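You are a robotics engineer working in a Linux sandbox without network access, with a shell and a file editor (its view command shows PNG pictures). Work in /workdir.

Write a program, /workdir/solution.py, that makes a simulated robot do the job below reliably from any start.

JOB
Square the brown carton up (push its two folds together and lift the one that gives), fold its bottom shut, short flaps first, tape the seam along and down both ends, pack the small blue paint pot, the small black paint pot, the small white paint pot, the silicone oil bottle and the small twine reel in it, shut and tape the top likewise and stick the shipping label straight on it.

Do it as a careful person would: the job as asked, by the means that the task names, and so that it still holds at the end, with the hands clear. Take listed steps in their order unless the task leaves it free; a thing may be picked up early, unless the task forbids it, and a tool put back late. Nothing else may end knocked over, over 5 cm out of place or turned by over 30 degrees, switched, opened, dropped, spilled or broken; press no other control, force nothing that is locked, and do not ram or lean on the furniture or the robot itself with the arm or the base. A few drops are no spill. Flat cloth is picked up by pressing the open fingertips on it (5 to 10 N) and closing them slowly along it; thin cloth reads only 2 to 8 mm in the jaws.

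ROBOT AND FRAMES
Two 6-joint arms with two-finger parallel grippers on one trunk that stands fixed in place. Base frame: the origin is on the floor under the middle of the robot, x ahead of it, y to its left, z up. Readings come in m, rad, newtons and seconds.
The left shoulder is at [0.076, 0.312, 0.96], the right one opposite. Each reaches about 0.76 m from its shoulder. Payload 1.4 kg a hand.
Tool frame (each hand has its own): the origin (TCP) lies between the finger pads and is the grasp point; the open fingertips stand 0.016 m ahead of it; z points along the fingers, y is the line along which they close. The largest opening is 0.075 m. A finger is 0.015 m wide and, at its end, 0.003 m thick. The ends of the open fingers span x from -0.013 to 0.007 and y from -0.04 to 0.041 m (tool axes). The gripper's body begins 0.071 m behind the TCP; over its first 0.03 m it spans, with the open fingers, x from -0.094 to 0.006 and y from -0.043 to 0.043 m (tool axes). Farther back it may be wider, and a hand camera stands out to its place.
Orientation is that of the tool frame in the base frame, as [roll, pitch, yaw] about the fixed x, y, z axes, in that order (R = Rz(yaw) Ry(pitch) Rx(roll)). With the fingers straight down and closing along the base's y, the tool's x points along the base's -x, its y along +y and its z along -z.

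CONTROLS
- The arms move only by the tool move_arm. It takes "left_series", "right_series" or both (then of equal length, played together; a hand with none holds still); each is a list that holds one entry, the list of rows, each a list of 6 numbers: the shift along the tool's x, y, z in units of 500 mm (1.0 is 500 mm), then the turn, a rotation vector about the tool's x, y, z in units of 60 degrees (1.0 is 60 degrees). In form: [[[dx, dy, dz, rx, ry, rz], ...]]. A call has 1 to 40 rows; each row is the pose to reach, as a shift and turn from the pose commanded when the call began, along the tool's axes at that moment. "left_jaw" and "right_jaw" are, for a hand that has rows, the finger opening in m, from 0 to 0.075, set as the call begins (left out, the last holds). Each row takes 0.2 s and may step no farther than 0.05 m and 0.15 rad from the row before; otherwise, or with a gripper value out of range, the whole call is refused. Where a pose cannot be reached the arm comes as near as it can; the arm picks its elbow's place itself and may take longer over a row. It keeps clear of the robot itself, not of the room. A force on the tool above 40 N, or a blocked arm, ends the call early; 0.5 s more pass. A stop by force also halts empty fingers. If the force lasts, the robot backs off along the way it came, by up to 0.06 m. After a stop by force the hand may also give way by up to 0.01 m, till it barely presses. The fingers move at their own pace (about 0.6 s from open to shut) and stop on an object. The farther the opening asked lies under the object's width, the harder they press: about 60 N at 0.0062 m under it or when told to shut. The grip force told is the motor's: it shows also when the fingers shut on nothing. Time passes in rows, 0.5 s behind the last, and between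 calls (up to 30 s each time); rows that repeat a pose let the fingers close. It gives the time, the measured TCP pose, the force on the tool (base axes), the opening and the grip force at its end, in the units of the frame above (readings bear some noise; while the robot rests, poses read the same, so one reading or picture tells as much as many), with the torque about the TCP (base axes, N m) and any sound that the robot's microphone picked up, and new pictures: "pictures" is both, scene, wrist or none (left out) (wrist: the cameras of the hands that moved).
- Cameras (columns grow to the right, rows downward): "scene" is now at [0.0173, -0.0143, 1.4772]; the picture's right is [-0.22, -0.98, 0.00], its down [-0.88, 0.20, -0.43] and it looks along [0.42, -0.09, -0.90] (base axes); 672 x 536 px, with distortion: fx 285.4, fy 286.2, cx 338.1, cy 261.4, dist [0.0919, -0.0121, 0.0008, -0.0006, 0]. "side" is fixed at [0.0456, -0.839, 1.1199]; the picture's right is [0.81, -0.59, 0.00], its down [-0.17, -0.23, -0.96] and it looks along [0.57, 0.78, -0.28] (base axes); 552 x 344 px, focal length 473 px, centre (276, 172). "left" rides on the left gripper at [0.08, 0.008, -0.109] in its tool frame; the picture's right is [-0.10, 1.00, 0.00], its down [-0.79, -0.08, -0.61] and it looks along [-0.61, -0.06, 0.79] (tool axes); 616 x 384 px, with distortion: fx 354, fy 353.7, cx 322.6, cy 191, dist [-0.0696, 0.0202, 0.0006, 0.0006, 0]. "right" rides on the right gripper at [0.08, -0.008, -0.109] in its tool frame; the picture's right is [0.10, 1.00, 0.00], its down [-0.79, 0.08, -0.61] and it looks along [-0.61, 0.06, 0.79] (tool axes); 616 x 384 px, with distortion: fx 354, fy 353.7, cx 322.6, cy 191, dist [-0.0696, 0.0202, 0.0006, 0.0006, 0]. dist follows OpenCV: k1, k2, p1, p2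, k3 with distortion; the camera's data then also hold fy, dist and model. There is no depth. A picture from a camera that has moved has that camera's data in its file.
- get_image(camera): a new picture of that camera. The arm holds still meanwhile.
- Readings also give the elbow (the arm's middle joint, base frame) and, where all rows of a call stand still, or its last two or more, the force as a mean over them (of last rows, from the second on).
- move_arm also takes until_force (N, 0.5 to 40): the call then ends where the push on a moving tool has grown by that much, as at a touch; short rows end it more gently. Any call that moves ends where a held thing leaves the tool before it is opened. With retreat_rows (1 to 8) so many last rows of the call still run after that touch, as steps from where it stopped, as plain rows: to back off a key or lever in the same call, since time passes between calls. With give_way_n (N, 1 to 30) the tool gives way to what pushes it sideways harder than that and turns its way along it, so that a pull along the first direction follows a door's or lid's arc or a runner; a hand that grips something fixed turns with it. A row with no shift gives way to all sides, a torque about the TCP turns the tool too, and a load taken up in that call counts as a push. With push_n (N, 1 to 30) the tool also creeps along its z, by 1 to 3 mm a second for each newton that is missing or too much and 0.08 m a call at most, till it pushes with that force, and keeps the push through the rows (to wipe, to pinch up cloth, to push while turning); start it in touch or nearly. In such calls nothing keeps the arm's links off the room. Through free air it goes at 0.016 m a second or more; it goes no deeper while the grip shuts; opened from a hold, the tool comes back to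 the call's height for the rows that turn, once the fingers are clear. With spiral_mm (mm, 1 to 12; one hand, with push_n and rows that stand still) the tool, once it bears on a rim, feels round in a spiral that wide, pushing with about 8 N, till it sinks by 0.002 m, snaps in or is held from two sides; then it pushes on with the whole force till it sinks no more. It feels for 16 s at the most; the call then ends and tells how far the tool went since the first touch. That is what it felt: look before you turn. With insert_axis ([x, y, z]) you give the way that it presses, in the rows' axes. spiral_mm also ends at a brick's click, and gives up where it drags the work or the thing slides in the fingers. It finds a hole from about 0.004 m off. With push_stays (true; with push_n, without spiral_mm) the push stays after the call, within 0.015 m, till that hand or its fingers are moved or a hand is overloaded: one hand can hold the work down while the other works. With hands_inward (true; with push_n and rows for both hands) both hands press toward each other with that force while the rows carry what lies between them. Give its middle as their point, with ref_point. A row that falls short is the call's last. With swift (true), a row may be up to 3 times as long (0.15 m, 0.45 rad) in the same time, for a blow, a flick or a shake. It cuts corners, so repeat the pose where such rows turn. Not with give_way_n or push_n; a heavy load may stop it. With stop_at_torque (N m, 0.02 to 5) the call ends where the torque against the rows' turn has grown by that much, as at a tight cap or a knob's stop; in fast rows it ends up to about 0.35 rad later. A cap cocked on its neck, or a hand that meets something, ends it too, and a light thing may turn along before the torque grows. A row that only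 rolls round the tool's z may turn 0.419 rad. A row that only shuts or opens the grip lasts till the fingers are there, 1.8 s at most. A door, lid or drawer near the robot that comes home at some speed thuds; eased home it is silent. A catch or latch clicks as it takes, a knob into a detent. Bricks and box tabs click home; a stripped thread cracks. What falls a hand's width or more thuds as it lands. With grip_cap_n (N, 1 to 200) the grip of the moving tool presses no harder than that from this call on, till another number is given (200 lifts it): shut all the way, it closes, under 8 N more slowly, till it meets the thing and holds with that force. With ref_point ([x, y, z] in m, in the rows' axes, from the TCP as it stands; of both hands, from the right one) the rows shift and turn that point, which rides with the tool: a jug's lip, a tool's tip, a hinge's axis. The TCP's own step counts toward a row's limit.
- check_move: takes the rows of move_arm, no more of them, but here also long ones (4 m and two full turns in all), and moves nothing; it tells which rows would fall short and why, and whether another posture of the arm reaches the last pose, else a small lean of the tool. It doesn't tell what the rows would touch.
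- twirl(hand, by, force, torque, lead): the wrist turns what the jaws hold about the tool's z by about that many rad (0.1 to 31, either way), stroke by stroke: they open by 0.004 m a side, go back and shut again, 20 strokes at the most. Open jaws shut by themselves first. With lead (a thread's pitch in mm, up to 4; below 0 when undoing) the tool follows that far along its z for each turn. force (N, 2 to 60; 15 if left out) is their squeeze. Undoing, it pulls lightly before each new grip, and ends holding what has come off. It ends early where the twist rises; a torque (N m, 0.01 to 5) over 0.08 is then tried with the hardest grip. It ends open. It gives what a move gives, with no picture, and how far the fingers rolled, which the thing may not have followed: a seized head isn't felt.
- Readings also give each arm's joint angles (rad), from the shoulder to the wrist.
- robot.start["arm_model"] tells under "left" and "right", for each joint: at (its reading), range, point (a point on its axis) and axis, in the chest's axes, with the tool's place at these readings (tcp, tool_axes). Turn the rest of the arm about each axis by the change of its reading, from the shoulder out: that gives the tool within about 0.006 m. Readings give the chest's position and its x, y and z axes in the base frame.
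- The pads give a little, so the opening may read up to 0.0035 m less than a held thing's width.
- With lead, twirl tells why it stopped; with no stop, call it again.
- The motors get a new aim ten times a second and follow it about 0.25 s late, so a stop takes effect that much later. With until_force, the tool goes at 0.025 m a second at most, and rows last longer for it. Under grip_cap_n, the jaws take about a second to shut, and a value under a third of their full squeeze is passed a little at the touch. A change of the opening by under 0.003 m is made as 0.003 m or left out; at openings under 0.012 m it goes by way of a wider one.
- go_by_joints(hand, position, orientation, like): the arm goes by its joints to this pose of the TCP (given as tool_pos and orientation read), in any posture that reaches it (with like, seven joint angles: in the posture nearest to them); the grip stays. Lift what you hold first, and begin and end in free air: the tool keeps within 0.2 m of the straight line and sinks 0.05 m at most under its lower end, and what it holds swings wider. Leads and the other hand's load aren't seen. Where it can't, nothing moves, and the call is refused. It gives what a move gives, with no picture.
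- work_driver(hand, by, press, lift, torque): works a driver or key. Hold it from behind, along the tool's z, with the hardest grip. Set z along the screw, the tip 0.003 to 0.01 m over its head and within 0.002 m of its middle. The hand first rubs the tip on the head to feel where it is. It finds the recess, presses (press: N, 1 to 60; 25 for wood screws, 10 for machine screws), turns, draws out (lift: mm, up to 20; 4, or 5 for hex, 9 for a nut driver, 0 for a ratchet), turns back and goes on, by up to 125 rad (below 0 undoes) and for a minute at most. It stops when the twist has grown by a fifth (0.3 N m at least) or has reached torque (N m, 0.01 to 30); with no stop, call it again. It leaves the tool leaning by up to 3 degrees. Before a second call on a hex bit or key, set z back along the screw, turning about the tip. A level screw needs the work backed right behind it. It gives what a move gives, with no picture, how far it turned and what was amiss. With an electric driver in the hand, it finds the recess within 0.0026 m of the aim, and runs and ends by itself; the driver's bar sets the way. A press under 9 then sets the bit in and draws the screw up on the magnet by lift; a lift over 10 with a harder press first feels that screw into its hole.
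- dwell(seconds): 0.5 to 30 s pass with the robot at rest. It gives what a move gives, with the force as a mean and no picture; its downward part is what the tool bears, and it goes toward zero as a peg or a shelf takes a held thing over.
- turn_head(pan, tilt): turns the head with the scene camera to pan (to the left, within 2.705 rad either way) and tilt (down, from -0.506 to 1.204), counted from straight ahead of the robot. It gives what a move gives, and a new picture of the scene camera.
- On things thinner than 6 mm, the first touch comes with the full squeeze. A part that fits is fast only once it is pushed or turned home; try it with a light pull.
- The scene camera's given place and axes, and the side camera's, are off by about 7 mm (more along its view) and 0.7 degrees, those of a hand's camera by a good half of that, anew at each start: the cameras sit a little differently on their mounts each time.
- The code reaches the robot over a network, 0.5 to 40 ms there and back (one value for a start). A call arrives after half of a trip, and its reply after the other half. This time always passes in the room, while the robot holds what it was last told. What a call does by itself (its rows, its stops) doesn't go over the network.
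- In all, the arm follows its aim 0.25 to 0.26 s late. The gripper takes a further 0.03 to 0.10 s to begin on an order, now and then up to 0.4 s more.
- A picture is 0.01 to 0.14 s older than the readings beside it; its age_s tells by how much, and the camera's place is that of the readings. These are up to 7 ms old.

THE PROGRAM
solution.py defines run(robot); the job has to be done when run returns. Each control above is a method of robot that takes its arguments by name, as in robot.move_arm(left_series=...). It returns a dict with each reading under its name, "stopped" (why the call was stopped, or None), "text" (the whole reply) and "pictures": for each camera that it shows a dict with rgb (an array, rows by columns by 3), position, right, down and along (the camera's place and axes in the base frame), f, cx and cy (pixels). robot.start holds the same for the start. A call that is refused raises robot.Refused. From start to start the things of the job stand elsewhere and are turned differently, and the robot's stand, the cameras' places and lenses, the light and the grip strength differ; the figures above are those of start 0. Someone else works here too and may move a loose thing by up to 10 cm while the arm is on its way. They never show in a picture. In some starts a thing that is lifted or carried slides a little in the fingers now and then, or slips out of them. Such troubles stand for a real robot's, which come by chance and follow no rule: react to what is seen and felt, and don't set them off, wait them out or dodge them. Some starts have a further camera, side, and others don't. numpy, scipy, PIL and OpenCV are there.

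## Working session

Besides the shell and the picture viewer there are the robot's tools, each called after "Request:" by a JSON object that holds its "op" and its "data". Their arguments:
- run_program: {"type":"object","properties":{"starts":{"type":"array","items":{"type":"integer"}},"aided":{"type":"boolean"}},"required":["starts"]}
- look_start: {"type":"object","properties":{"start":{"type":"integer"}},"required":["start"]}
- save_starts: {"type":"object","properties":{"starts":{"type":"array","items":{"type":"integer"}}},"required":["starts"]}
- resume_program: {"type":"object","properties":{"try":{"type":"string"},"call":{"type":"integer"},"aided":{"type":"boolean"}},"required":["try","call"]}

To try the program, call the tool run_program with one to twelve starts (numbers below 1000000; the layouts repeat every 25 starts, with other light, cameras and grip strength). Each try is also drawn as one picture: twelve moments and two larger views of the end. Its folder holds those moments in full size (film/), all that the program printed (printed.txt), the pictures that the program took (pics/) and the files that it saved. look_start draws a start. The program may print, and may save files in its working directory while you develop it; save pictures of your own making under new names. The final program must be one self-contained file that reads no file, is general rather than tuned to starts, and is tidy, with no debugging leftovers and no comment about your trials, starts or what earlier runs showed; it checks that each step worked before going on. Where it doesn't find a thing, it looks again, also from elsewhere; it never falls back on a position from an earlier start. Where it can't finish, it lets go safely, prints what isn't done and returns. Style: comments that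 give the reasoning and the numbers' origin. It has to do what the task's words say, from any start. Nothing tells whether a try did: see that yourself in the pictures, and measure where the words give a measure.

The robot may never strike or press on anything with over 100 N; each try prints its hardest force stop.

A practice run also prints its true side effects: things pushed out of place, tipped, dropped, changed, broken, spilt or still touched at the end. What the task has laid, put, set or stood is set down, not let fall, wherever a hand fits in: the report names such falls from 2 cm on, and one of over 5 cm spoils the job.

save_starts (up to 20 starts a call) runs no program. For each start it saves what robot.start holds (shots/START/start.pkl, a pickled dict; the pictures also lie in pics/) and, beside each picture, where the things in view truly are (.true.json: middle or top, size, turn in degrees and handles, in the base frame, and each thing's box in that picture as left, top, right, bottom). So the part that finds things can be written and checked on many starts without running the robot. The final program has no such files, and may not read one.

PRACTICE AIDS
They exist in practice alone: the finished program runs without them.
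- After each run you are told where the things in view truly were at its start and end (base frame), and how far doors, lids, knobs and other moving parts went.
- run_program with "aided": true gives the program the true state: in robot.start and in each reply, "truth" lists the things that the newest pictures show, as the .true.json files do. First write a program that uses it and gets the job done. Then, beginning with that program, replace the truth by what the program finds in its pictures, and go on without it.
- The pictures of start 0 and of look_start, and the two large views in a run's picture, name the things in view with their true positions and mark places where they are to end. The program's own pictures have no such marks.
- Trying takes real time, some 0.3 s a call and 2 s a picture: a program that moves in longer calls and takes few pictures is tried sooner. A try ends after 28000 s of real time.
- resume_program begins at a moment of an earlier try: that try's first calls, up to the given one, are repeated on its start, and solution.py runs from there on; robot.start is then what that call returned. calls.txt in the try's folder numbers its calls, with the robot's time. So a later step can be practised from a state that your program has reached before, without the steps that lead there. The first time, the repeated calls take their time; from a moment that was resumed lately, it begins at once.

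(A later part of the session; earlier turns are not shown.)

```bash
        check(what, seen, near, model)  #dev
        if seen.sure:
            return seen
        # Someone else may have moved it by 0.1 m.
        return self.find(what, model, pose, (0.14, 0.14), turns, shape, slack, None if hand else near, free)

    def approach(self, locate, hover):
        """Bring the hands near a thing, and again if it has moved meanwhile or they had to leave."""
        pose = locate(False)
        for _ in range(3):
            hover()
            hands = [arm.pose for arm in self.rig.arms]
            before, pose = pose, locate(True)
            if apart(pose, before) < 0.012 and np.linalg.norm(turn_between(pose, before)) < 0.15:
                if any(apart(arm.pose, hand) > 0.02 for arm, hand in zip(self.rig.arms, hands)):
                    hover()
                return
        raise Trouble('it does not stay in its place')

    def locate_lying(self, near=False):
        seen = self.track('carton', lambda M, square: card(lying_plates(M, square)), self.lying,
                          range(-30, 31, 10), [self.square], [0.1 if self.square < 10 else 8])
        self.lying, self.square = seen.pose, seen.shape[0]
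        return self.lying

    def locate_carton(self, near=False, turns=(0, -15, 15, -30, 30), free=None):
        carton = self.carton
        seen = self.track('carton', carton.model, carton.pose, turns, carton.flaps, [8] * 4, free=free)
        carton.pose = seen.pose
        return carton.pose

    def survey(self):
        """Calibrate on the flat carton, then find everything else."""
        self.park()
        flat = self.find('flat carton', flat_carton, on_table(0.45, -0.18), (0.2, 0.2), range(-40, 41, 10)).pose
        scenes, views = [self.eye.scene()], []
        flat = measure(scenes, flat_carton, flat).pose
        for arm in self.rig.arms:
            outline = app(flat, cuboid((-0.13, 0.13), (-0.26, 0.105), [0]))
            for angles in self.eye.viewpoints(arm, outline, self.clutter()):
                arm.travel(arm.posture(angles).tools[0], self.clutter(), jaw=0)
                picture = self.eye.take(arm.name)
                views.append((arm, arm.angles, picture))
            self.park(arm)
        scenes.append(self.eye.scene())
        again = measure(scenes[1:], flat_carton, flat)
        if not again.sure or apart(again.pose, flat) > 0.003:
            raise Trouble('the carton was moved during the calibration')
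        self.lying = self.eye.calibrate(flat, scenes, views)
        picture = self.eye.scene()
        self.gun = self.gun_home = self.find('tape gun', gun, frame([0.44, -0.56, TABLE + GUN_HEIGHT]),
                                             (0.2, 0.24), range(-40, 41, 10), picture=picture).pose
        self.feeder = self.find('label', feeder, frame([0.6, 0.1, TABLE + LABEL_HEIGHT]), (0.2, 0.3),
                                range(-30, 31, 15), picture=picture).pose
        self.items = {item: self.find(item.name, item.model, frame([0.44, 0.12, TABLE + MAT]), (0.24, 0.32),
                                      picture=picture).pose for item in ITEMS}
        self.edge = bench_edge(picture)

    def take_gun(self, grip, free=None):
        arm = self.right

        def locate(near):
            self.gun = self.track('tape gun', gun, self.gun, range(-30, 31, 10), hand=near and arm, free=free).pose
            return self.gun

        def hover():
            arm.travel(moved(self.gun @ grip, UP * 0.07), self.clutter(), jaw=0.06)

        self.approach(locate, hover)
        pose = self.gun @ grip
        arm.lead([moved(pose, UP * 0.045), moved(pose, UP * 0.02), pose, pose])
        if not HANDLE[0] < arm.grip(0, FULL_GRIP) < HANDLE[1]:
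            raise Trouble("the fingers missed the gun's handle")
        self.hold_gun(grip)
        arm.go(moved(pose, UP * 0.02), moved(pose, UP * 0.1), step=0.02)
        self.feel_gun()

    def hold_gun(self, grip):
        self.grip = grip
        self.right.load = Load(np.c_[app(inv(grip), GUN_BALLS[:, :3]), GUN_BALLS[:, 3]], GUN_WEIGHT,
                               app(inv(grip), GUN_MIDDLE))

    def feel_gun(self):
        if self.right.opening < HANDLE[0]:
            raise Trouble('the gun has slipped out of the fingers')

    def see_gun_in_hand(self):
        """Correct the grip by how the held gun is seen; it can slide and turn between the pads."""
        pictures = [self.eye.scene(), self.eye.take('right')]
        tool = self.right.pose
        # The pads' normal is the tool's y; the other spreads are for the arm's own errors.
        x, _, share = fit(pictures, lambda x: gun(tool @ twist(x) @ inv(self.grip)),
                          [0.008, 0.002, 0.004, 0.015, 0.12, 0.015], (0.025, 0.016, 0.01, 0.006, 0.004))
        check_held(x, share, pictures, tool @ twist(x) @ inv(self.grip), tool @ inv(self.grip))  #dev
        if share < 0.4:
            raise Trouble('the gun is not as expected in the hand')
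        self.hold_gun(self.grip @ inv(twist(x)))

    def put_gun(self, place):
        arm, pose = self.right, place @ self.grip
        arm.travel(moved(pose, UP * 0.09), self.clutter())
        self.feel_gun()
        arm.lead([moved(pose, UP * 0.04), moved(pose, UP * 0.012)])
        # With the weight no longer allowed for, the soft arm lets the gun down on the bench.
        arm.load, self.grip, self.gun = Load(), None, place
        arm.go(pose, step=0.01)
        arm.grip(0.06)
        arm.go(moved(pose, UP * 0.09))

    def rest_for_gun(self, swept):
        """A free place from which the working grip reaches the gun, clear of these points."""
        arm, picture, best = self.right, self.eye.scene(), (-np.inf, None)
        free = np.maximum(picture.layer('bench'), picture.draw([points for points, _ in gun(self.gun)]) > 0)
        head = np.r_[RING * 0.06 + ROLL, RING[::2] * 0.03 + ROLLER, RING[::2] * 0.03 + [0.19, -0.01, 0]]
        for x, y, yaw in itertools.product(np.arange(0.22, 0.43, 0.02), np.arange(-0.76, -0.52, 0.02),
                                           range(0, 61, 6)):
            place = frame([x, y, TABLE + GUN_HEIGHT], Rz(yaw))
            if app(place, ROLL)[0] < self.edge + 0.065:
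                continue
            grips = [moved(place @ grip, UP * z) for grip in (PLAIN_GRIP, WORKING_GRIP) for z in (0, 0.07)]
            joints = spare(arm.solve(grips)).min()
            if joints < 0:
                continue
            bare = picture.at(free, picture.project(app(place, head - UP * GUN_HEIGHT))).mean()
            gap = (cdist(swept, app(place, GUN_BALLS[:, :3])) - GUN_BALLS[:, 3]).min()
            merit = min(joints, 0.15) + bare + 10 * min(gap, 0.025) - 0.1 * apart(place, self.gun)
            best = max(best, (merit, place, joints, bare, gap), key=lambda option: option[0])
        print('  gun rest', best[1][:2, 3].round(2), round(yaw_of(best[1])), np.round(best[2:], 3))  #dev
        return best[1]
EOF
cat > src/p5_job.py <<'EOF'
from p4_bench import *  #dev

# ---------------------------------------------------------------------------------------------
# The job's steps
# ---------------------------------------------------------------------------------------------

FLAT_FOLDS = HALF_LENGTH, -HALF_LENGTH - 2 * HALF_WIDTH  # y of the flat carton's two folds
BOTTOM_UP, UPRIGHT = 0.177, 0.101  # height of the upper creases, on open flaps and on the bottom


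def best_of(options, merit):
    return max(options, key=merit)


class Job(Workplace):
    def __init__(self, robot):
        super().__init__(robot)
        self.flat_goal = self.home = None

    # ----- Squaring up -----

    def stop_at_fold(self, flat):
        """The best lean for the left fingers as a stop behind the left fold, and its merit.

        At 42 degrees the fingertips reach the bench before anything else of the hand does, and
        still bite on the fold.
        """
        boxes = self.clutter('carton', 'gun', 'handle')

        def merit(lean):
            R = flat[:3, :3] @ aim(*lean)
            poses = [touching(app(flat, [0, FLAT_FOLDS[0] + 0.012, z]), R) for z in (0, 0.04)]
            return self.left.merit(poses, boxes) - abs(lean[1] - 42) / 200 - abs(lean[0] + 75) / 500

        lean = best_of(itertools.product((-90, -75, -60), (30, 36, 42, 48, 54), (-90, 90)), merit)
        return flat[:3, :3] @ aim(*lean), merit(lean)

    def lifter_at_fold(self, flat):
        """The lean for the right fingers at the right fold: as square to it as they can reach."""
        def merit(heading):
            pose = touching(app(flat, [0, FLAT_FOLDS[1] - 0.017, 0]), flat[:3, :3] @ aim(heading, 45, 90))
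            return min(spare(self.right.solve(pose))[0], 0.15) + heading / 1000

        return best_of(range(30, 63, 4), merit)

    def make_room(self):
        """Choose where the carton is squared and where it stands, and lay the gun out of the way."""
        self.flat_goal = best_of(
            [on_table(x, y) for x in (0.45, 0.48) for y in np.arange(-0.36, -0.13, 0.015) if x > self.edge + 0.08],
            lambda flat: self.stop_at_fold(flat)[1] - 0.5 * abs(flat[1, 3] + 0.16) + flat[0, 3])
        # Both hands reach all of the carton at y = -0.225. To turn it needs a circle of 0.132 m,
        # and the items' mat goes up to 0.055 m beyond them.
        self.home = on_table(max(0.46, self.edge + 0.1),
                             min(-0.225, *(pose[1, 3] - 0.19 for pose in self.items.values())), 4)
        lifter = touching(app(self.flat_goal, [0, FLAT_FOLDS[1] - 0.02, 0]),
                          aim(self.lifter_at_fold(self.flat_goal), 45, 90))
        flats = [plate.corners() for flat in (self.lying, self.flat_goal) for plate in lying_plates(flat, 2)]
        print('  plan', self.flat_goal[:2, 3], round(self.stop_at_fold(self.flat_goal)[1], 2), self.lifter_at_fold(self.flat_goal), 'home', self.home[:2, 3].round(3), 'edge', round(self.edge, 2))  #dev
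        self.park()
        self.gun_rest = self.rest_for_gun(np.r_[app(lifter, hand_points(0)), np.concatenate(flats),
                                                app(self.home, RING * 0.2 + UP * GUN_HEIGHT)])
        self.move_gun(self.gun_rest)

    def move_gun(self, place):
        self.take_gun(PLAIN_GRIP)
        self.put_gun(place)
        self.park(self.right)
        self.gun = self.track('tape gun', gun, self.gun, range(-30, 31, 10)).pose
        if apart(self.gun, place) > 0.025 or abs(wrapped(yaw_of(self.gun) - yaw_of(place))) > 8:
            raise Trouble('the gun does not lie where it was put')

    def slide_flat(self):
        """Slide the flat carton to its place under the open fingertips, which hold better than the bench."""
        arm, goal = self.right, self.flat_goal

        def fingers(flat, z):
            return touching(app(flat, [0, -0.08, z]), flat[:3, :3] @ aim(0, 15))

        for _ in range(4):
            self.locate_lying()
            if apart(self.lying, goal) < 0.012 and abs(yaw_of(self.lying)) < 5:
                return
            self.approach(self.locate_lying,
                          lambda: arm.travel(fingers(self.lying, 0.05), self.clutter(), jaw=0.075))
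            start = self.lying
            arm.lead([fingers(start, 0.025)])
            arm.go(fingers(start, 0.007), push=-8 * UP, step=0.01)
            # The bench's friction takes about a third of the push.
            pull = 2.5 * unit(goal[:3, 3] - start[:3, 3])
            arm.go(fingers(blend(start, goal, 0.5), 0.007), fingers(goal, 0.007), push=pull - 8 * UP, step=0.012)
            arm.go(moved(arm.pose, UP * 0.06), step=0.015)
            self.lying = goal
            self.park(arm)
        if apart(self.locate_lying(), goal) > 0.03 or abs(yaw_of(self.lying)) > 15:
            raise Trouble('the flat carton does not slide to its place')

    def wall_pose(self, angle, out, lean):
        """Right fingertips under the right wall when it is raised by angle, that far from its crease."""
        y, z = -out * np.cos(np.radians(angle)) - HALF_LENGTH, out * np.sin(np.radians(angle))
        return touching(app(self.lying, [0, y, z + 0.004]), self.lying[:3, :3] @ aim(*lean, 90))

    def push_folds(self):
        """Press the two folds together and lift the right one, which gives."""
        left, right = self.rig.arms

        def beside(left_out, right_out, z):
            return (touching(app(self.lying, [0, FLAT_FOLDS[0] + left_out, z]), self.stop_at_fold(self.lying)[0]),
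                    touching(app(self.lying, [0, FLAT_FOLDS[1] - right_out, z]),
                             self.lying[:3, :3] @ aim(self.lifter_at_fold(self.lying), 45, 90)))

        def hover():
            for arm, pose, jaw in zip(self.rig.arms, beside(0.011, 0.017, 0.045), (0, 0.008)):
                arm.travel(pose, self.clutter(), jaw, 0.015)

        self.approach(self.locate_lying, hover)
        self.rig.lead([beside(0.011, 0.017, z) for z in (0.025, 0.008, -0.002)])
        stop, heading = beside(-0.001, 0, 0.004)[0], self.lifter_at_fold(self.lying)
        along = self.lying[:3, 1]
        # The squeeze gives the friction that lifts the fold; as the wall rises it is eased off.
        # Each step: the squeeze, the wall's angle, the fingertips' place on it, the hand's tilt.
        for squeeze, angle, out, tilt in ((4, 0, 0.15, 45), (12, 0, 0.15, 45), (12, 12, 0.15, 45), (6, 20, 0.15, 45),
                                          (3, 40, 0.147, 45), (1, 65, 0.14, 40), (1, 90, 0.13, 35),
                                          (1, 105, 0.12, 35)):
            lift = along * squeeze + UP * (1 if angle else -2)
            self.rig.play({left: [left.target(stop, -along * squeeze - 3 * UP)],
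                           right: [right.target(self.wall_pose(angle, out, (heading, tilt)), lift)]}, 0.012)
            trace(f'F{squeeze} a{angle}', self.lying)  #dev
        left.go(beside(0.025, 0, 0.05)[0], beside(0.08, 0, 0.17)[0], step=0.02)
        self.park(left)
        # The creases spring back by about 50 degrees, so they are opened by that much too far.
        right.go(*[self.wall_pose(angle, 0.11, (heading, 35)) for angle in (120, 135)], step=0.012)
        right.go(*[self.wall_pose(angle, 0.11, (heading, 40)) for angle in (120, 100, 80, 60, 45)], step=0.012)
        right.go(moved(right.pose, [0, -0.03, 0.06]))

    def square_up(self):
        self.slide_flat()
        self.push_folds()
        self.square = 80.0
        self.park()
        self.locate_lying()
        if self.square < 70:
            raise Trouble('the carton is not square')

    def stand_up(self):
        """Pinch the upper bottom flap and tip the carton over its far edge on to its top flaps."""
        arm = self.right
        reach = 2 * (WALL / 2 + FLAP) - 0.025  # from the far edge to the pinch

        def pinch(edge, angle, tilt):
            return frame(app(edge, Ry(angle) @ [-reach, 0, 2 * HALF_WIDTH + 0.002]), edge[:3, :3] @ aim(0, tilt, 90))

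        def far_edge():
            return self.lying @ frame([WALL / 2 + FLAP, -2 * HALF_WIDTH * np.cos(np.radians(self.square)), 0])

        self.approach(self.locate_lying, lambda: arm.travel(
            moved(pinch(far_edge(), 0, 70), self.lying[:3, :3] @ [-0.06, 0, 0.008]), self.clutter(), 0.06, 0.015))
        start, goal = far_edge(), self.home @ frame([-HALF_WIDTH - 0.01, 0, 0])
        arm.lead([pinch(start, 0, 70)] * 2, 4)
        if not 0.001 < arm.grip(0, FULL_GRIP) < 0.006:
            raise Trouble('the fingers missed the flap')
        for pulled, angle, tilt in ((0.08, 20, 68), (0.68, 45, 42), (1, 66, 24)):
            arm.go(pinch(blend(start, goal, pulled), angle, tilt))
        # The wrist cannot follow any farther; the loose fingers steer the carton on to its end.
        arm.grip(0.03)
        arm.go(pinch(goal, 78, 24), pinch(goal, 90, 24), step=0.02)
        arm.go(arm.pose @ frame([0, 0, -0.06]), jaw=0.06)
        self.carton = Standing(self.home, BOTTOM_UP, OPEN)
        self.park()
        self.locate_carton()

    def steps(self):
        return [('find the things', self.survey), ('make room', self.make_room),
                ('square the carton up', self.square_up), ('stand it up', self.stand_up)]
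EOF
cat > src/dev.py <<'EOF'
import sys,os,glob,pickle,traceback,time as _time
np.set_printoptions(precision=3,suppress=True,linewidth=220)
class D: n=0; truth={}; new={}; job=None; t=0; k=0; reply={}; pic=0
_call=Rig.call
def call(self,control,**a):
    D.n+=1; r=_call(self,control,**a); D.t=r.get('time',D.t); D.reply=r
    if control in('get_image','turn_head'): D.new={t['name']:t for t in r.get('truth') or []}; D.truth.update(D.new)
    for k in r:
        if k.startswith(('left hand','right hand')): print('    SHORT',D.n,k,str(r[k])[:80])
    if r.get('heard') and not set(str(r['heard']).replace(',',' ').split())<= {'rip'} and VERBOSE: print('    heard',D.n,r['heard'])
    return r
Rig.call=call
def overlay(p,parts,out=200,zoom=1.5):
    uv=p.project(np.concatenate([a for a,_ in parts])).clip(-200,900); u,v=(uv.min(0)+uv.max(0))/2; k=out/max(np.ptp(uv,axis=0).max()*zoom,50)
    A=np.array([[k,0,out/2-k*u],[0,k,out/2-k*v]]); rgb=p.rgb[:,:,::-1].copy(); rgb[p.hidden]=rgb[p.hidden]//2+np.uint8([60,0,0]); im=cv2.warpAffine(rgb,A,(out,out),flags=cv2.INTER_CUBIC)
    for P,c in parts: cv2.polylines(im,[cv2.convexHull(((p.project(P)*k+A[:,2]).clip(-4000,4000)*16).astype(np.int32))],1,(0,255,0) if c else (255,0,255),1,16,4)
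    return im
def keep(p,parts,tag):
    D.k+=1; im=overlay(p,parts,260); cv2.putText(im,f'{D.n} {tag}',(2,12),0,0.4,(0,255,255)); cv2.imwrite(f'o{D.n:04d}_{D.k:03d}.jpg',im)
def flaps():
    return ' '.join(f"{n.split()[2][0]}{n.split()[3][0]}={v['now']:.0f}" for n,v in sorted(D.new.items(),key=lambda x:x[0].split()[::-1]) if 'now' in v and abs(v['now'])>1 and n.split()[2:]not in(['back','wall'],['right','wall']))
def check(what,seen,p,model):
    M=seen.pose; e=''; t=D.new
    try:
        if 'carton' in what:
            c=D.job.carton
            if c is None: v=t['brown carton']; e=((M[:2,3]-v['centre'][:2])*1000).round(),round(wrapped(yaw_of(M)-v['yaw']-90,180))
            else:
                P={n.split()[2]:np.array(v['pivot']) for n,v in t.items() if n.endswith('flap')}; a,b=('left','right') if 'left' in P and 'right' in P else ('front','back'); e=((M[:3,3]-(P[a]+P[b])/2)[:2]*1000).round()
        elif 'gun' in what: v=t['red tape gun']; e=((M[:3,3]-v['handles'][0])*1000).round(),round(wrapped(yaw_of(M)-v['yaw'],180))
        elif 'label' in what: v=t['shipping label']; e=((M[:3,3]-v['centre'])*1000).round(),round(wrapped(yaw_of(M)-v['yaw']-90,180))
        else: v=[x for n,x in t.items() if what in n][0]; e=((M[:2,3]-v['centre'][:2])*1000).round(),v['tilt']
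    except (KeyError,IndexError): pass
    print(f'   {D.n} {"see" if seen.sure else "UNSURE"} {what}',M[:2,3],round(yaw_of(M)),*([seen.shape.round()] if len(seen.shape) else []),f'{seen.share:.2f} {seen.score:.2f} {seen.doubt[:2].max()*1000:.1f}','e',*(e if isinstance(e,tuple) else [e]),flaps() if 'carton' in what else '')
    keep(p,model(M,*seen.shape),what)
    if not seen.sure or KEEP: p.layers={}; pickle.dump((p.__dict__,what,M,seen.shape,t),open(f'see{D.n:04d}_{D.k:03d}.pkl','wb'))
def check_held(x,share,pics,G,G0):
    v=D.truth.get('red tape gun'); print(f'   {D.n} held',(x[:3]*1000).round(),np.degrees(x[3:]).round(1),round(share,2),'roller moved',((app(G,ROLLER)-app(G0,ROLLER))*1000).round(),v and ('e',((G[:3,3]-v['handles'][0])*1000).round(),((app(G,[0.093,0.019,0])-v['centre'])*1000).round()))
    for p in pics: keep(p,gun(G),'held')
def trace(tag,C,look=True):
    if not VERBOSE: return
    j=D.job; s=''
    for a in j.rig.arms:
        if apart(a.pose,PARKED[a.name])>0.1: s+=f' {a.name[0]} {(app(inv(C)@a.pose,TIP)*1000).round()} o{a.opening*1000:.0f} F{np.round(D.reply.get(a.name+"_ft_force",ZERO))}'
    if look and VERBOSE>1: j.rig.call('get_image',camera='scene'); s+=' '+flaps()
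    print(f'    {D.n} {tag}{s}')
def pack_(o):
    if isinstance(o,Item): return ('Item',ITEMS.index(o))
    if isinstance(o,(Rig,Eye,Arm)): return ('skip',)
    if isinstance(o,dict): return ('dict',[(pack_(k),pack_(v)) for k,v in o.items()])
    if isinstance(o,list): return ('list',[pack_(v) for v in o])
    if type(o).__name__ in('Standing','Load'): return ('obj',type(o).__name__,pack_(o.__dict__))
    return ('v',o)
def unpack_(o):
    if o[0]=='Item': return ITEMS[o[1]]
    if o[0]=='dict': return {unpack_(k):unpack_(v) for k,v in o[1] if v[0]!='skip'}
    if o[0]=='list': return [unpack_(v) for v in o[1]]
    if o[0]=='obj': x=object.__new__(globals()[o[1]]); x.__dict__.update(unpack_(o[2])); return x
    return o[1]
def parts_(j): return [j,j.left,j.right,j.eye]
def run(robot):
    sys.stdout=open('out.txt','w',buffering=1); t=robot.start['time']; first=0; t0=_time.time()
    if t>0:
        for f in sorted(glob.glob('/workdir/runs/*/ck*.pkl'))[::-1]:
            c=pickle.load(open(f,'rb'))
            if abs(c['t']-t)<0.3 and np.allclose(c['tool'],robot.start['right_tool_pos']+robot.start['left_tool_pos'],atol=0.0005): break
        else: print('NO CHECKPOINT'); return
        robot.start=dict(robot.start,pictures=pickle.load(open('/workdir/shots/0/start.pkl','rb'))['pictures'])
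    j=D.job=Job(robot)
    if t>0:
        for o,s in zip(parts_(j),c['state']): o.__dict__.update(unpack_(s))
        names=[n for n,_ in j.steps()]; first=names.index(c['name']) if c['name'] in names else c['i']; D.n=c['n']; print('resumed',f)
    for i,(name,step) in enumerate(j.steps()):
        if i<first: continue
        print(f'== {D.n} t{D.t:.0f} ({_time.time()-t0:.0f}s) {name}')
        if i: pickle.dump(dict(t=D.t,n=D.n,i=i,name=name,tool=list(j.right.reading[:3,3])+list(j.left.reading[:3,3]),state=[pack_(o.__dict__) for o in parts_(j)]),open(f'ck{i:02d}.pkl','wb'))
        if name==STOP: break
        try: j.attempt(step) if RETRY else step()
        except Trouble as e: print('FAILED',D.n,e,[f'{f.name}:{f.lineno}' for f in traceback.extract_tb(e.__traceback__)][1:]); break
        except Exception: print(traceback.format_exc()); break
    else: print(f'== {D.n} t{D.t:.0f} ({_time.time()-t0:.0f}s) DONE')
EOF
cat > build.py <<'EOF'
"""build.py final | build.py [VERBOSE=1] [STOP='name'] [RETRY=1] [KEEP=1]"""
import sys,glob,re
text='\n'.join(re.sub(r'^from p\d\w+ import \*  #dev\n','',open(f).read()) for f in sorted(glob.glob('/workdir/src/p[0-9]*.py')))
if sys.argv[1:]==['final']: text=''.join(l for l in text.splitlines(True) if not l.rstrip().endswith('#dev'))
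else: text+='\nVERBOSE=0; STOP=None; RETRY=0; KEEP=0\n'+'\n'.join(sys.argv[1:])+'\n'+open('/workdir/src/dev.py').read()
open('/workdir/solution.py','w').write(text); compile(text,'solution.py','exec'); print(len(text.splitlines()),'lines')
EOF
cat > dry.py <<'EOF'
"""dry run on the 25 layouts: ideal arms, things are where they are expected"""
import sys,pickle,os,traceback; sys.path.insert(0,'/workdir/src')
import numpy as np,lay
L=pickle.load(open('/workdir/layouts.pkl','rb')); src=open('/workdir/solution.py').read(); S={'__name__':'sol'}; exec(compile(src,'solution.py','exec'),S); globals().update({k:v for k,v in S.items() if k[0]!='_'})
S['check']=S['check_held']=S['trace']=lambda *a,**k:None
class Fake:
    class Refused(Exception): pass
    def __init__(s,n): s.start=pickle.load(open(f'/workdir/shots/{n}/start.pkl','rb'))
def send(self,rows,jaw,options):
    for arm,tools in rows.items():
        arm.sent=tools[-1]; q=arm.ordered; arm.reading=Posture(arm.side,q).tools[0]
        if jaw is not None: arm.opening=jaw
        Q=angles_for(arm.side,tools); fr=[f for f in traceback.extract_stack() if f.filename=='solution.py']; where=[f'{f.name}:{f.lineno}' for f in fr if f.name not in('play','go','lead','travel','grip')][-1]
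        skip=('carton','handle','gun',*ITEMS) if 'gun' in where else ('carton',*([job.item] if getattr(job,'item',0) else []))
        c=arm.room(Q,job.clutter(*skip),arm.opening,behind=0).min(); o=arm.room(Q,[],arm.opening,arm.other.balls()).min()
        if c<0.005: warn.setdefault(where+' room',[]).append(round(c*1000))
        elif o<-0.02: warn.setdefault(where+' other',[]).append(round(o*1000))
Rig.send=send
_target=Arm.target
def target(self,pose,push=ZERO,part=TIP,lag=0.0):
    q=_target(self,pose,push,part,lag); a=np.degrees(np.linalg.norm(turn_between(pose,self.posture(q-lag-self.give(self.solve(pose)[0].clip(LOW,HIGH),push,part)).tools[0])))
    if a>8:
        where=[f'{f.name}:{f.lineno}' for f in traceback.extract_stack() if f.filename=='solution.py' and f.name not in('play','go','lead','travel','grip','<listcomp>','<dictcomp>')][-1]; warn.setdefault(where+' lean',[]).append(-round(a))
    return q
Arm.target=target; Arm.lag=lambda s,cap:np.zeros(6); Arm.angles=property(lambda s:s.ordered-s.give(s.ordered))
def grip(self,jaw,force=None):
    f=traceback.extract_stack()[-2].name; self.opening=jaw or (0.021 if 'gun' in f else job.item.held if getattr(job,'item',0) else 0.003); return self.opening
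Arm.grip=grip
Workplace.track=lambda self,what,model,pose,turns=(0,),shape=(),*a,**k:Sighting(pose,np.array(shape,float),ZERO,1,1)
Workplace.see_gun_in_hand=lambda s:None; Workplace.feel_gun=lambda s:None
for n in map(int,sys.argv[1:]):
    o=L[n]; job=Job(Fake(n)); warn={}; p=Picture.__new__(Picture); p.__dict__.update(o['pic'].__dict__); p.layers={'bench':np.ones(p.shape,np.float32)}; job.eye.scene=lambda *a:p; job.eye.take=lambda *a:p
    job.edge=o['edge']; job.lying=o['flat']; job.feeder=o['feeder']; job.items=dict(zip(ITEMS,o['items']))
    job.gun=job.gun_home=frame([job.edge+0.14,min(a[:,1].min() for a,_ in flat_carton(job.lying))-0.14,0.769],Rz(-6))
    print('#',n,end=' ')
    if os.path.exists('/workdir/dryhook.py'): exec(open('/workdir/dryhook.py').read())
    for name,step in job.steps()[1:]:
        try: step()
        except Trouble as e: print('  FAILED',name,e,[f'{f.name}:{f.lineno}' for f in traceback.extract_tb(e.__traceback__)][1:]); break
    print('   ',{k:min(v) for k,v in warn.items()})
EOF
cat > dryhook.py <<'EOF'
EOF
python build.py; (OMP_NUM_THREADS=1 python dry.py 0 2 3 5 9 > /tmp/a.txt 2>&1 & OMP_NUM_THREADS=1 python dry.py 15 17 19 20 22 > /tmp/b.txt 2>&1; wait); cat /tmp/a.txt /tmp/b.txt
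```

```text
1474 lines
# 0   plan [ 0.45 -0.18] 0.4 62 home [ 0.46  -0.225] edge 0.33
  gun rest [ 0.3 -0.7] 6 [0.177 1.    0.028]
    {'<lambda>:1372 lean': -13, '<lambda>:1372 room': -17, 'stand_up:1375 lean': -9, 'stand_up:1375 room': -14}
# 2   plan [ 0.48 -0.36] 0.37 62 home [ 0.46  -0.263] edge 0.35
  gun rest [ 0.38 -0.64] 18 [ 0.171  1.    -0.001]
    {'hover:1155 lean': -26, 'take_gun:1159 lean': -25, 'take_gun:1163 lean': -27, 'hover:1330 lean': -23, 'hover:1330 room': 5, 'push_folds:1333 lean': -23, 'push_folds:1333 room': -12, 'push_folds:1343 lean': -19, 'push_folds:1342 room': -29, '<lambda>:1372 room': -12, 'stand_up:1375 room': -1}
# 3   plan [ 0.45 -0.33] 0.4 38 home [ 0.46 -0.23] edge 0.23
  gun rest [ 0.34 -0.62] 30 [0.446 1.    0.009]
    {'slide_flat:1307 room': -13, 'slide_flat:1308 room': -10, 'hover:1330 room': 2, 'push_folds:1333 room': -7, 'push_folds:1342 room': -29, '<lambda>:1372 room': -25, 'stand_up:1375 room': -17}
# 5   plan [ 0.48  -0.165] 0.37 62 home [ 0.46  -0.225] edge 0.3
  gun rest [ 0.32 -0.7 ] 12 [0.227 1.    0.032]
    {'hover:1155 lean': -14, 'take_gun:1159 lean': -13, 'take_gun:1163 lean': -16, 'push_folds:1333 room': 4, '<lambda>:1372 lean': -10, '<lambda>:1372 room': -10, 'stand_up:1375 room': -2}
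# 9   plan [ 0.45  -0.315] 0.4 42 home [ 0.46  -0.228] edge 0.27
  gun rest [ 0.22 -0.76] 0 [0.161 1.    0.008]
    {'hover:1155 lean': -8, 'take_gun:1163 lean': -10, 'push_folds:1333 room': -24, 'push_folds:1342 room': -26, '<lambda>:1372 lean': -9, '<lambda>:1372 room': -22, 'stand_up:1375 room': -16}
# 15   plan [ 0.48 -0.18] 0.4 62 home [ 0.46  -0.225] edge 0.28
  gun rest [ 0.28 -0.68] 6 [0.203 1.    0.031]
    {'push_folds:1333 room': -9, 'push_folds:1342 room': -3, '<lambda>:1372 lean': -12, '<lambda>:1372 room': -9, 'stand_up:1375 room': -1}
# 17   plan [ 0.48 -0.27] 0.4 46 home [ 0.474 -0.225] edge 0.37
  gun rest [ 0.34 -0.54] 30 [ 0.32   1.    -0.011]
    {'hover:1155 lean': -23, 'take_gun:1159 lean': -22, 'take_gun:1163 lean': -25, 'slide_flat:1303 room': -7, 'slide_flat:1304 room': -11, 'slide_flat:1307 room': -25, 'slide_flat:1308 room': -24, 'push_folds:1342 room': -29, '<lambda>:1372 lean': -12, '<lambda>:1372 room': -6, 'stand_up:1375 room': 2}
# 19   plan [ 0.45  -0.345] 0.4 34 home [ 0.46  -0.293] edge 0.25
  gun rest [ 0.36 -0.64] 24 [ 0.322  1.    -0.005]
    {'hover:1155 lean': -8, 'take_gun:1163 lean': -10, 'push_folds:1333 room': -9, 'push_folds:1342 room': -29, '<lambda>:1372 room': -28, 'stand_up:1375 room': -19}
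# 20   plan [ 0.48  -0.315] 0.4 38 home [ 0.46  -0.225] edge 0.23
  gun rest [ 0.22 -0.76] 0 [0.161 1.    0.025]
    {'push_folds:1333 room': -14, 'push_folds:1342 room': -13, '<lambda>:1372 room': -8, 'stand_up:1375 room': 1}
# 22   plan [ 0.48  -0.165] 0.4 62 home [ 0.46  -0.225] edge 0.33
  gun rest [ 0.28 -0.66] 6 [0.184 1.    0.029]
    {'push_folds:1333 room': -10, 'push_folds:1342 room': -8, '<lambda>:1372 lean': -10, '<lambda>:1372 room': -10, 'stand_up:1375 room': -2}
```

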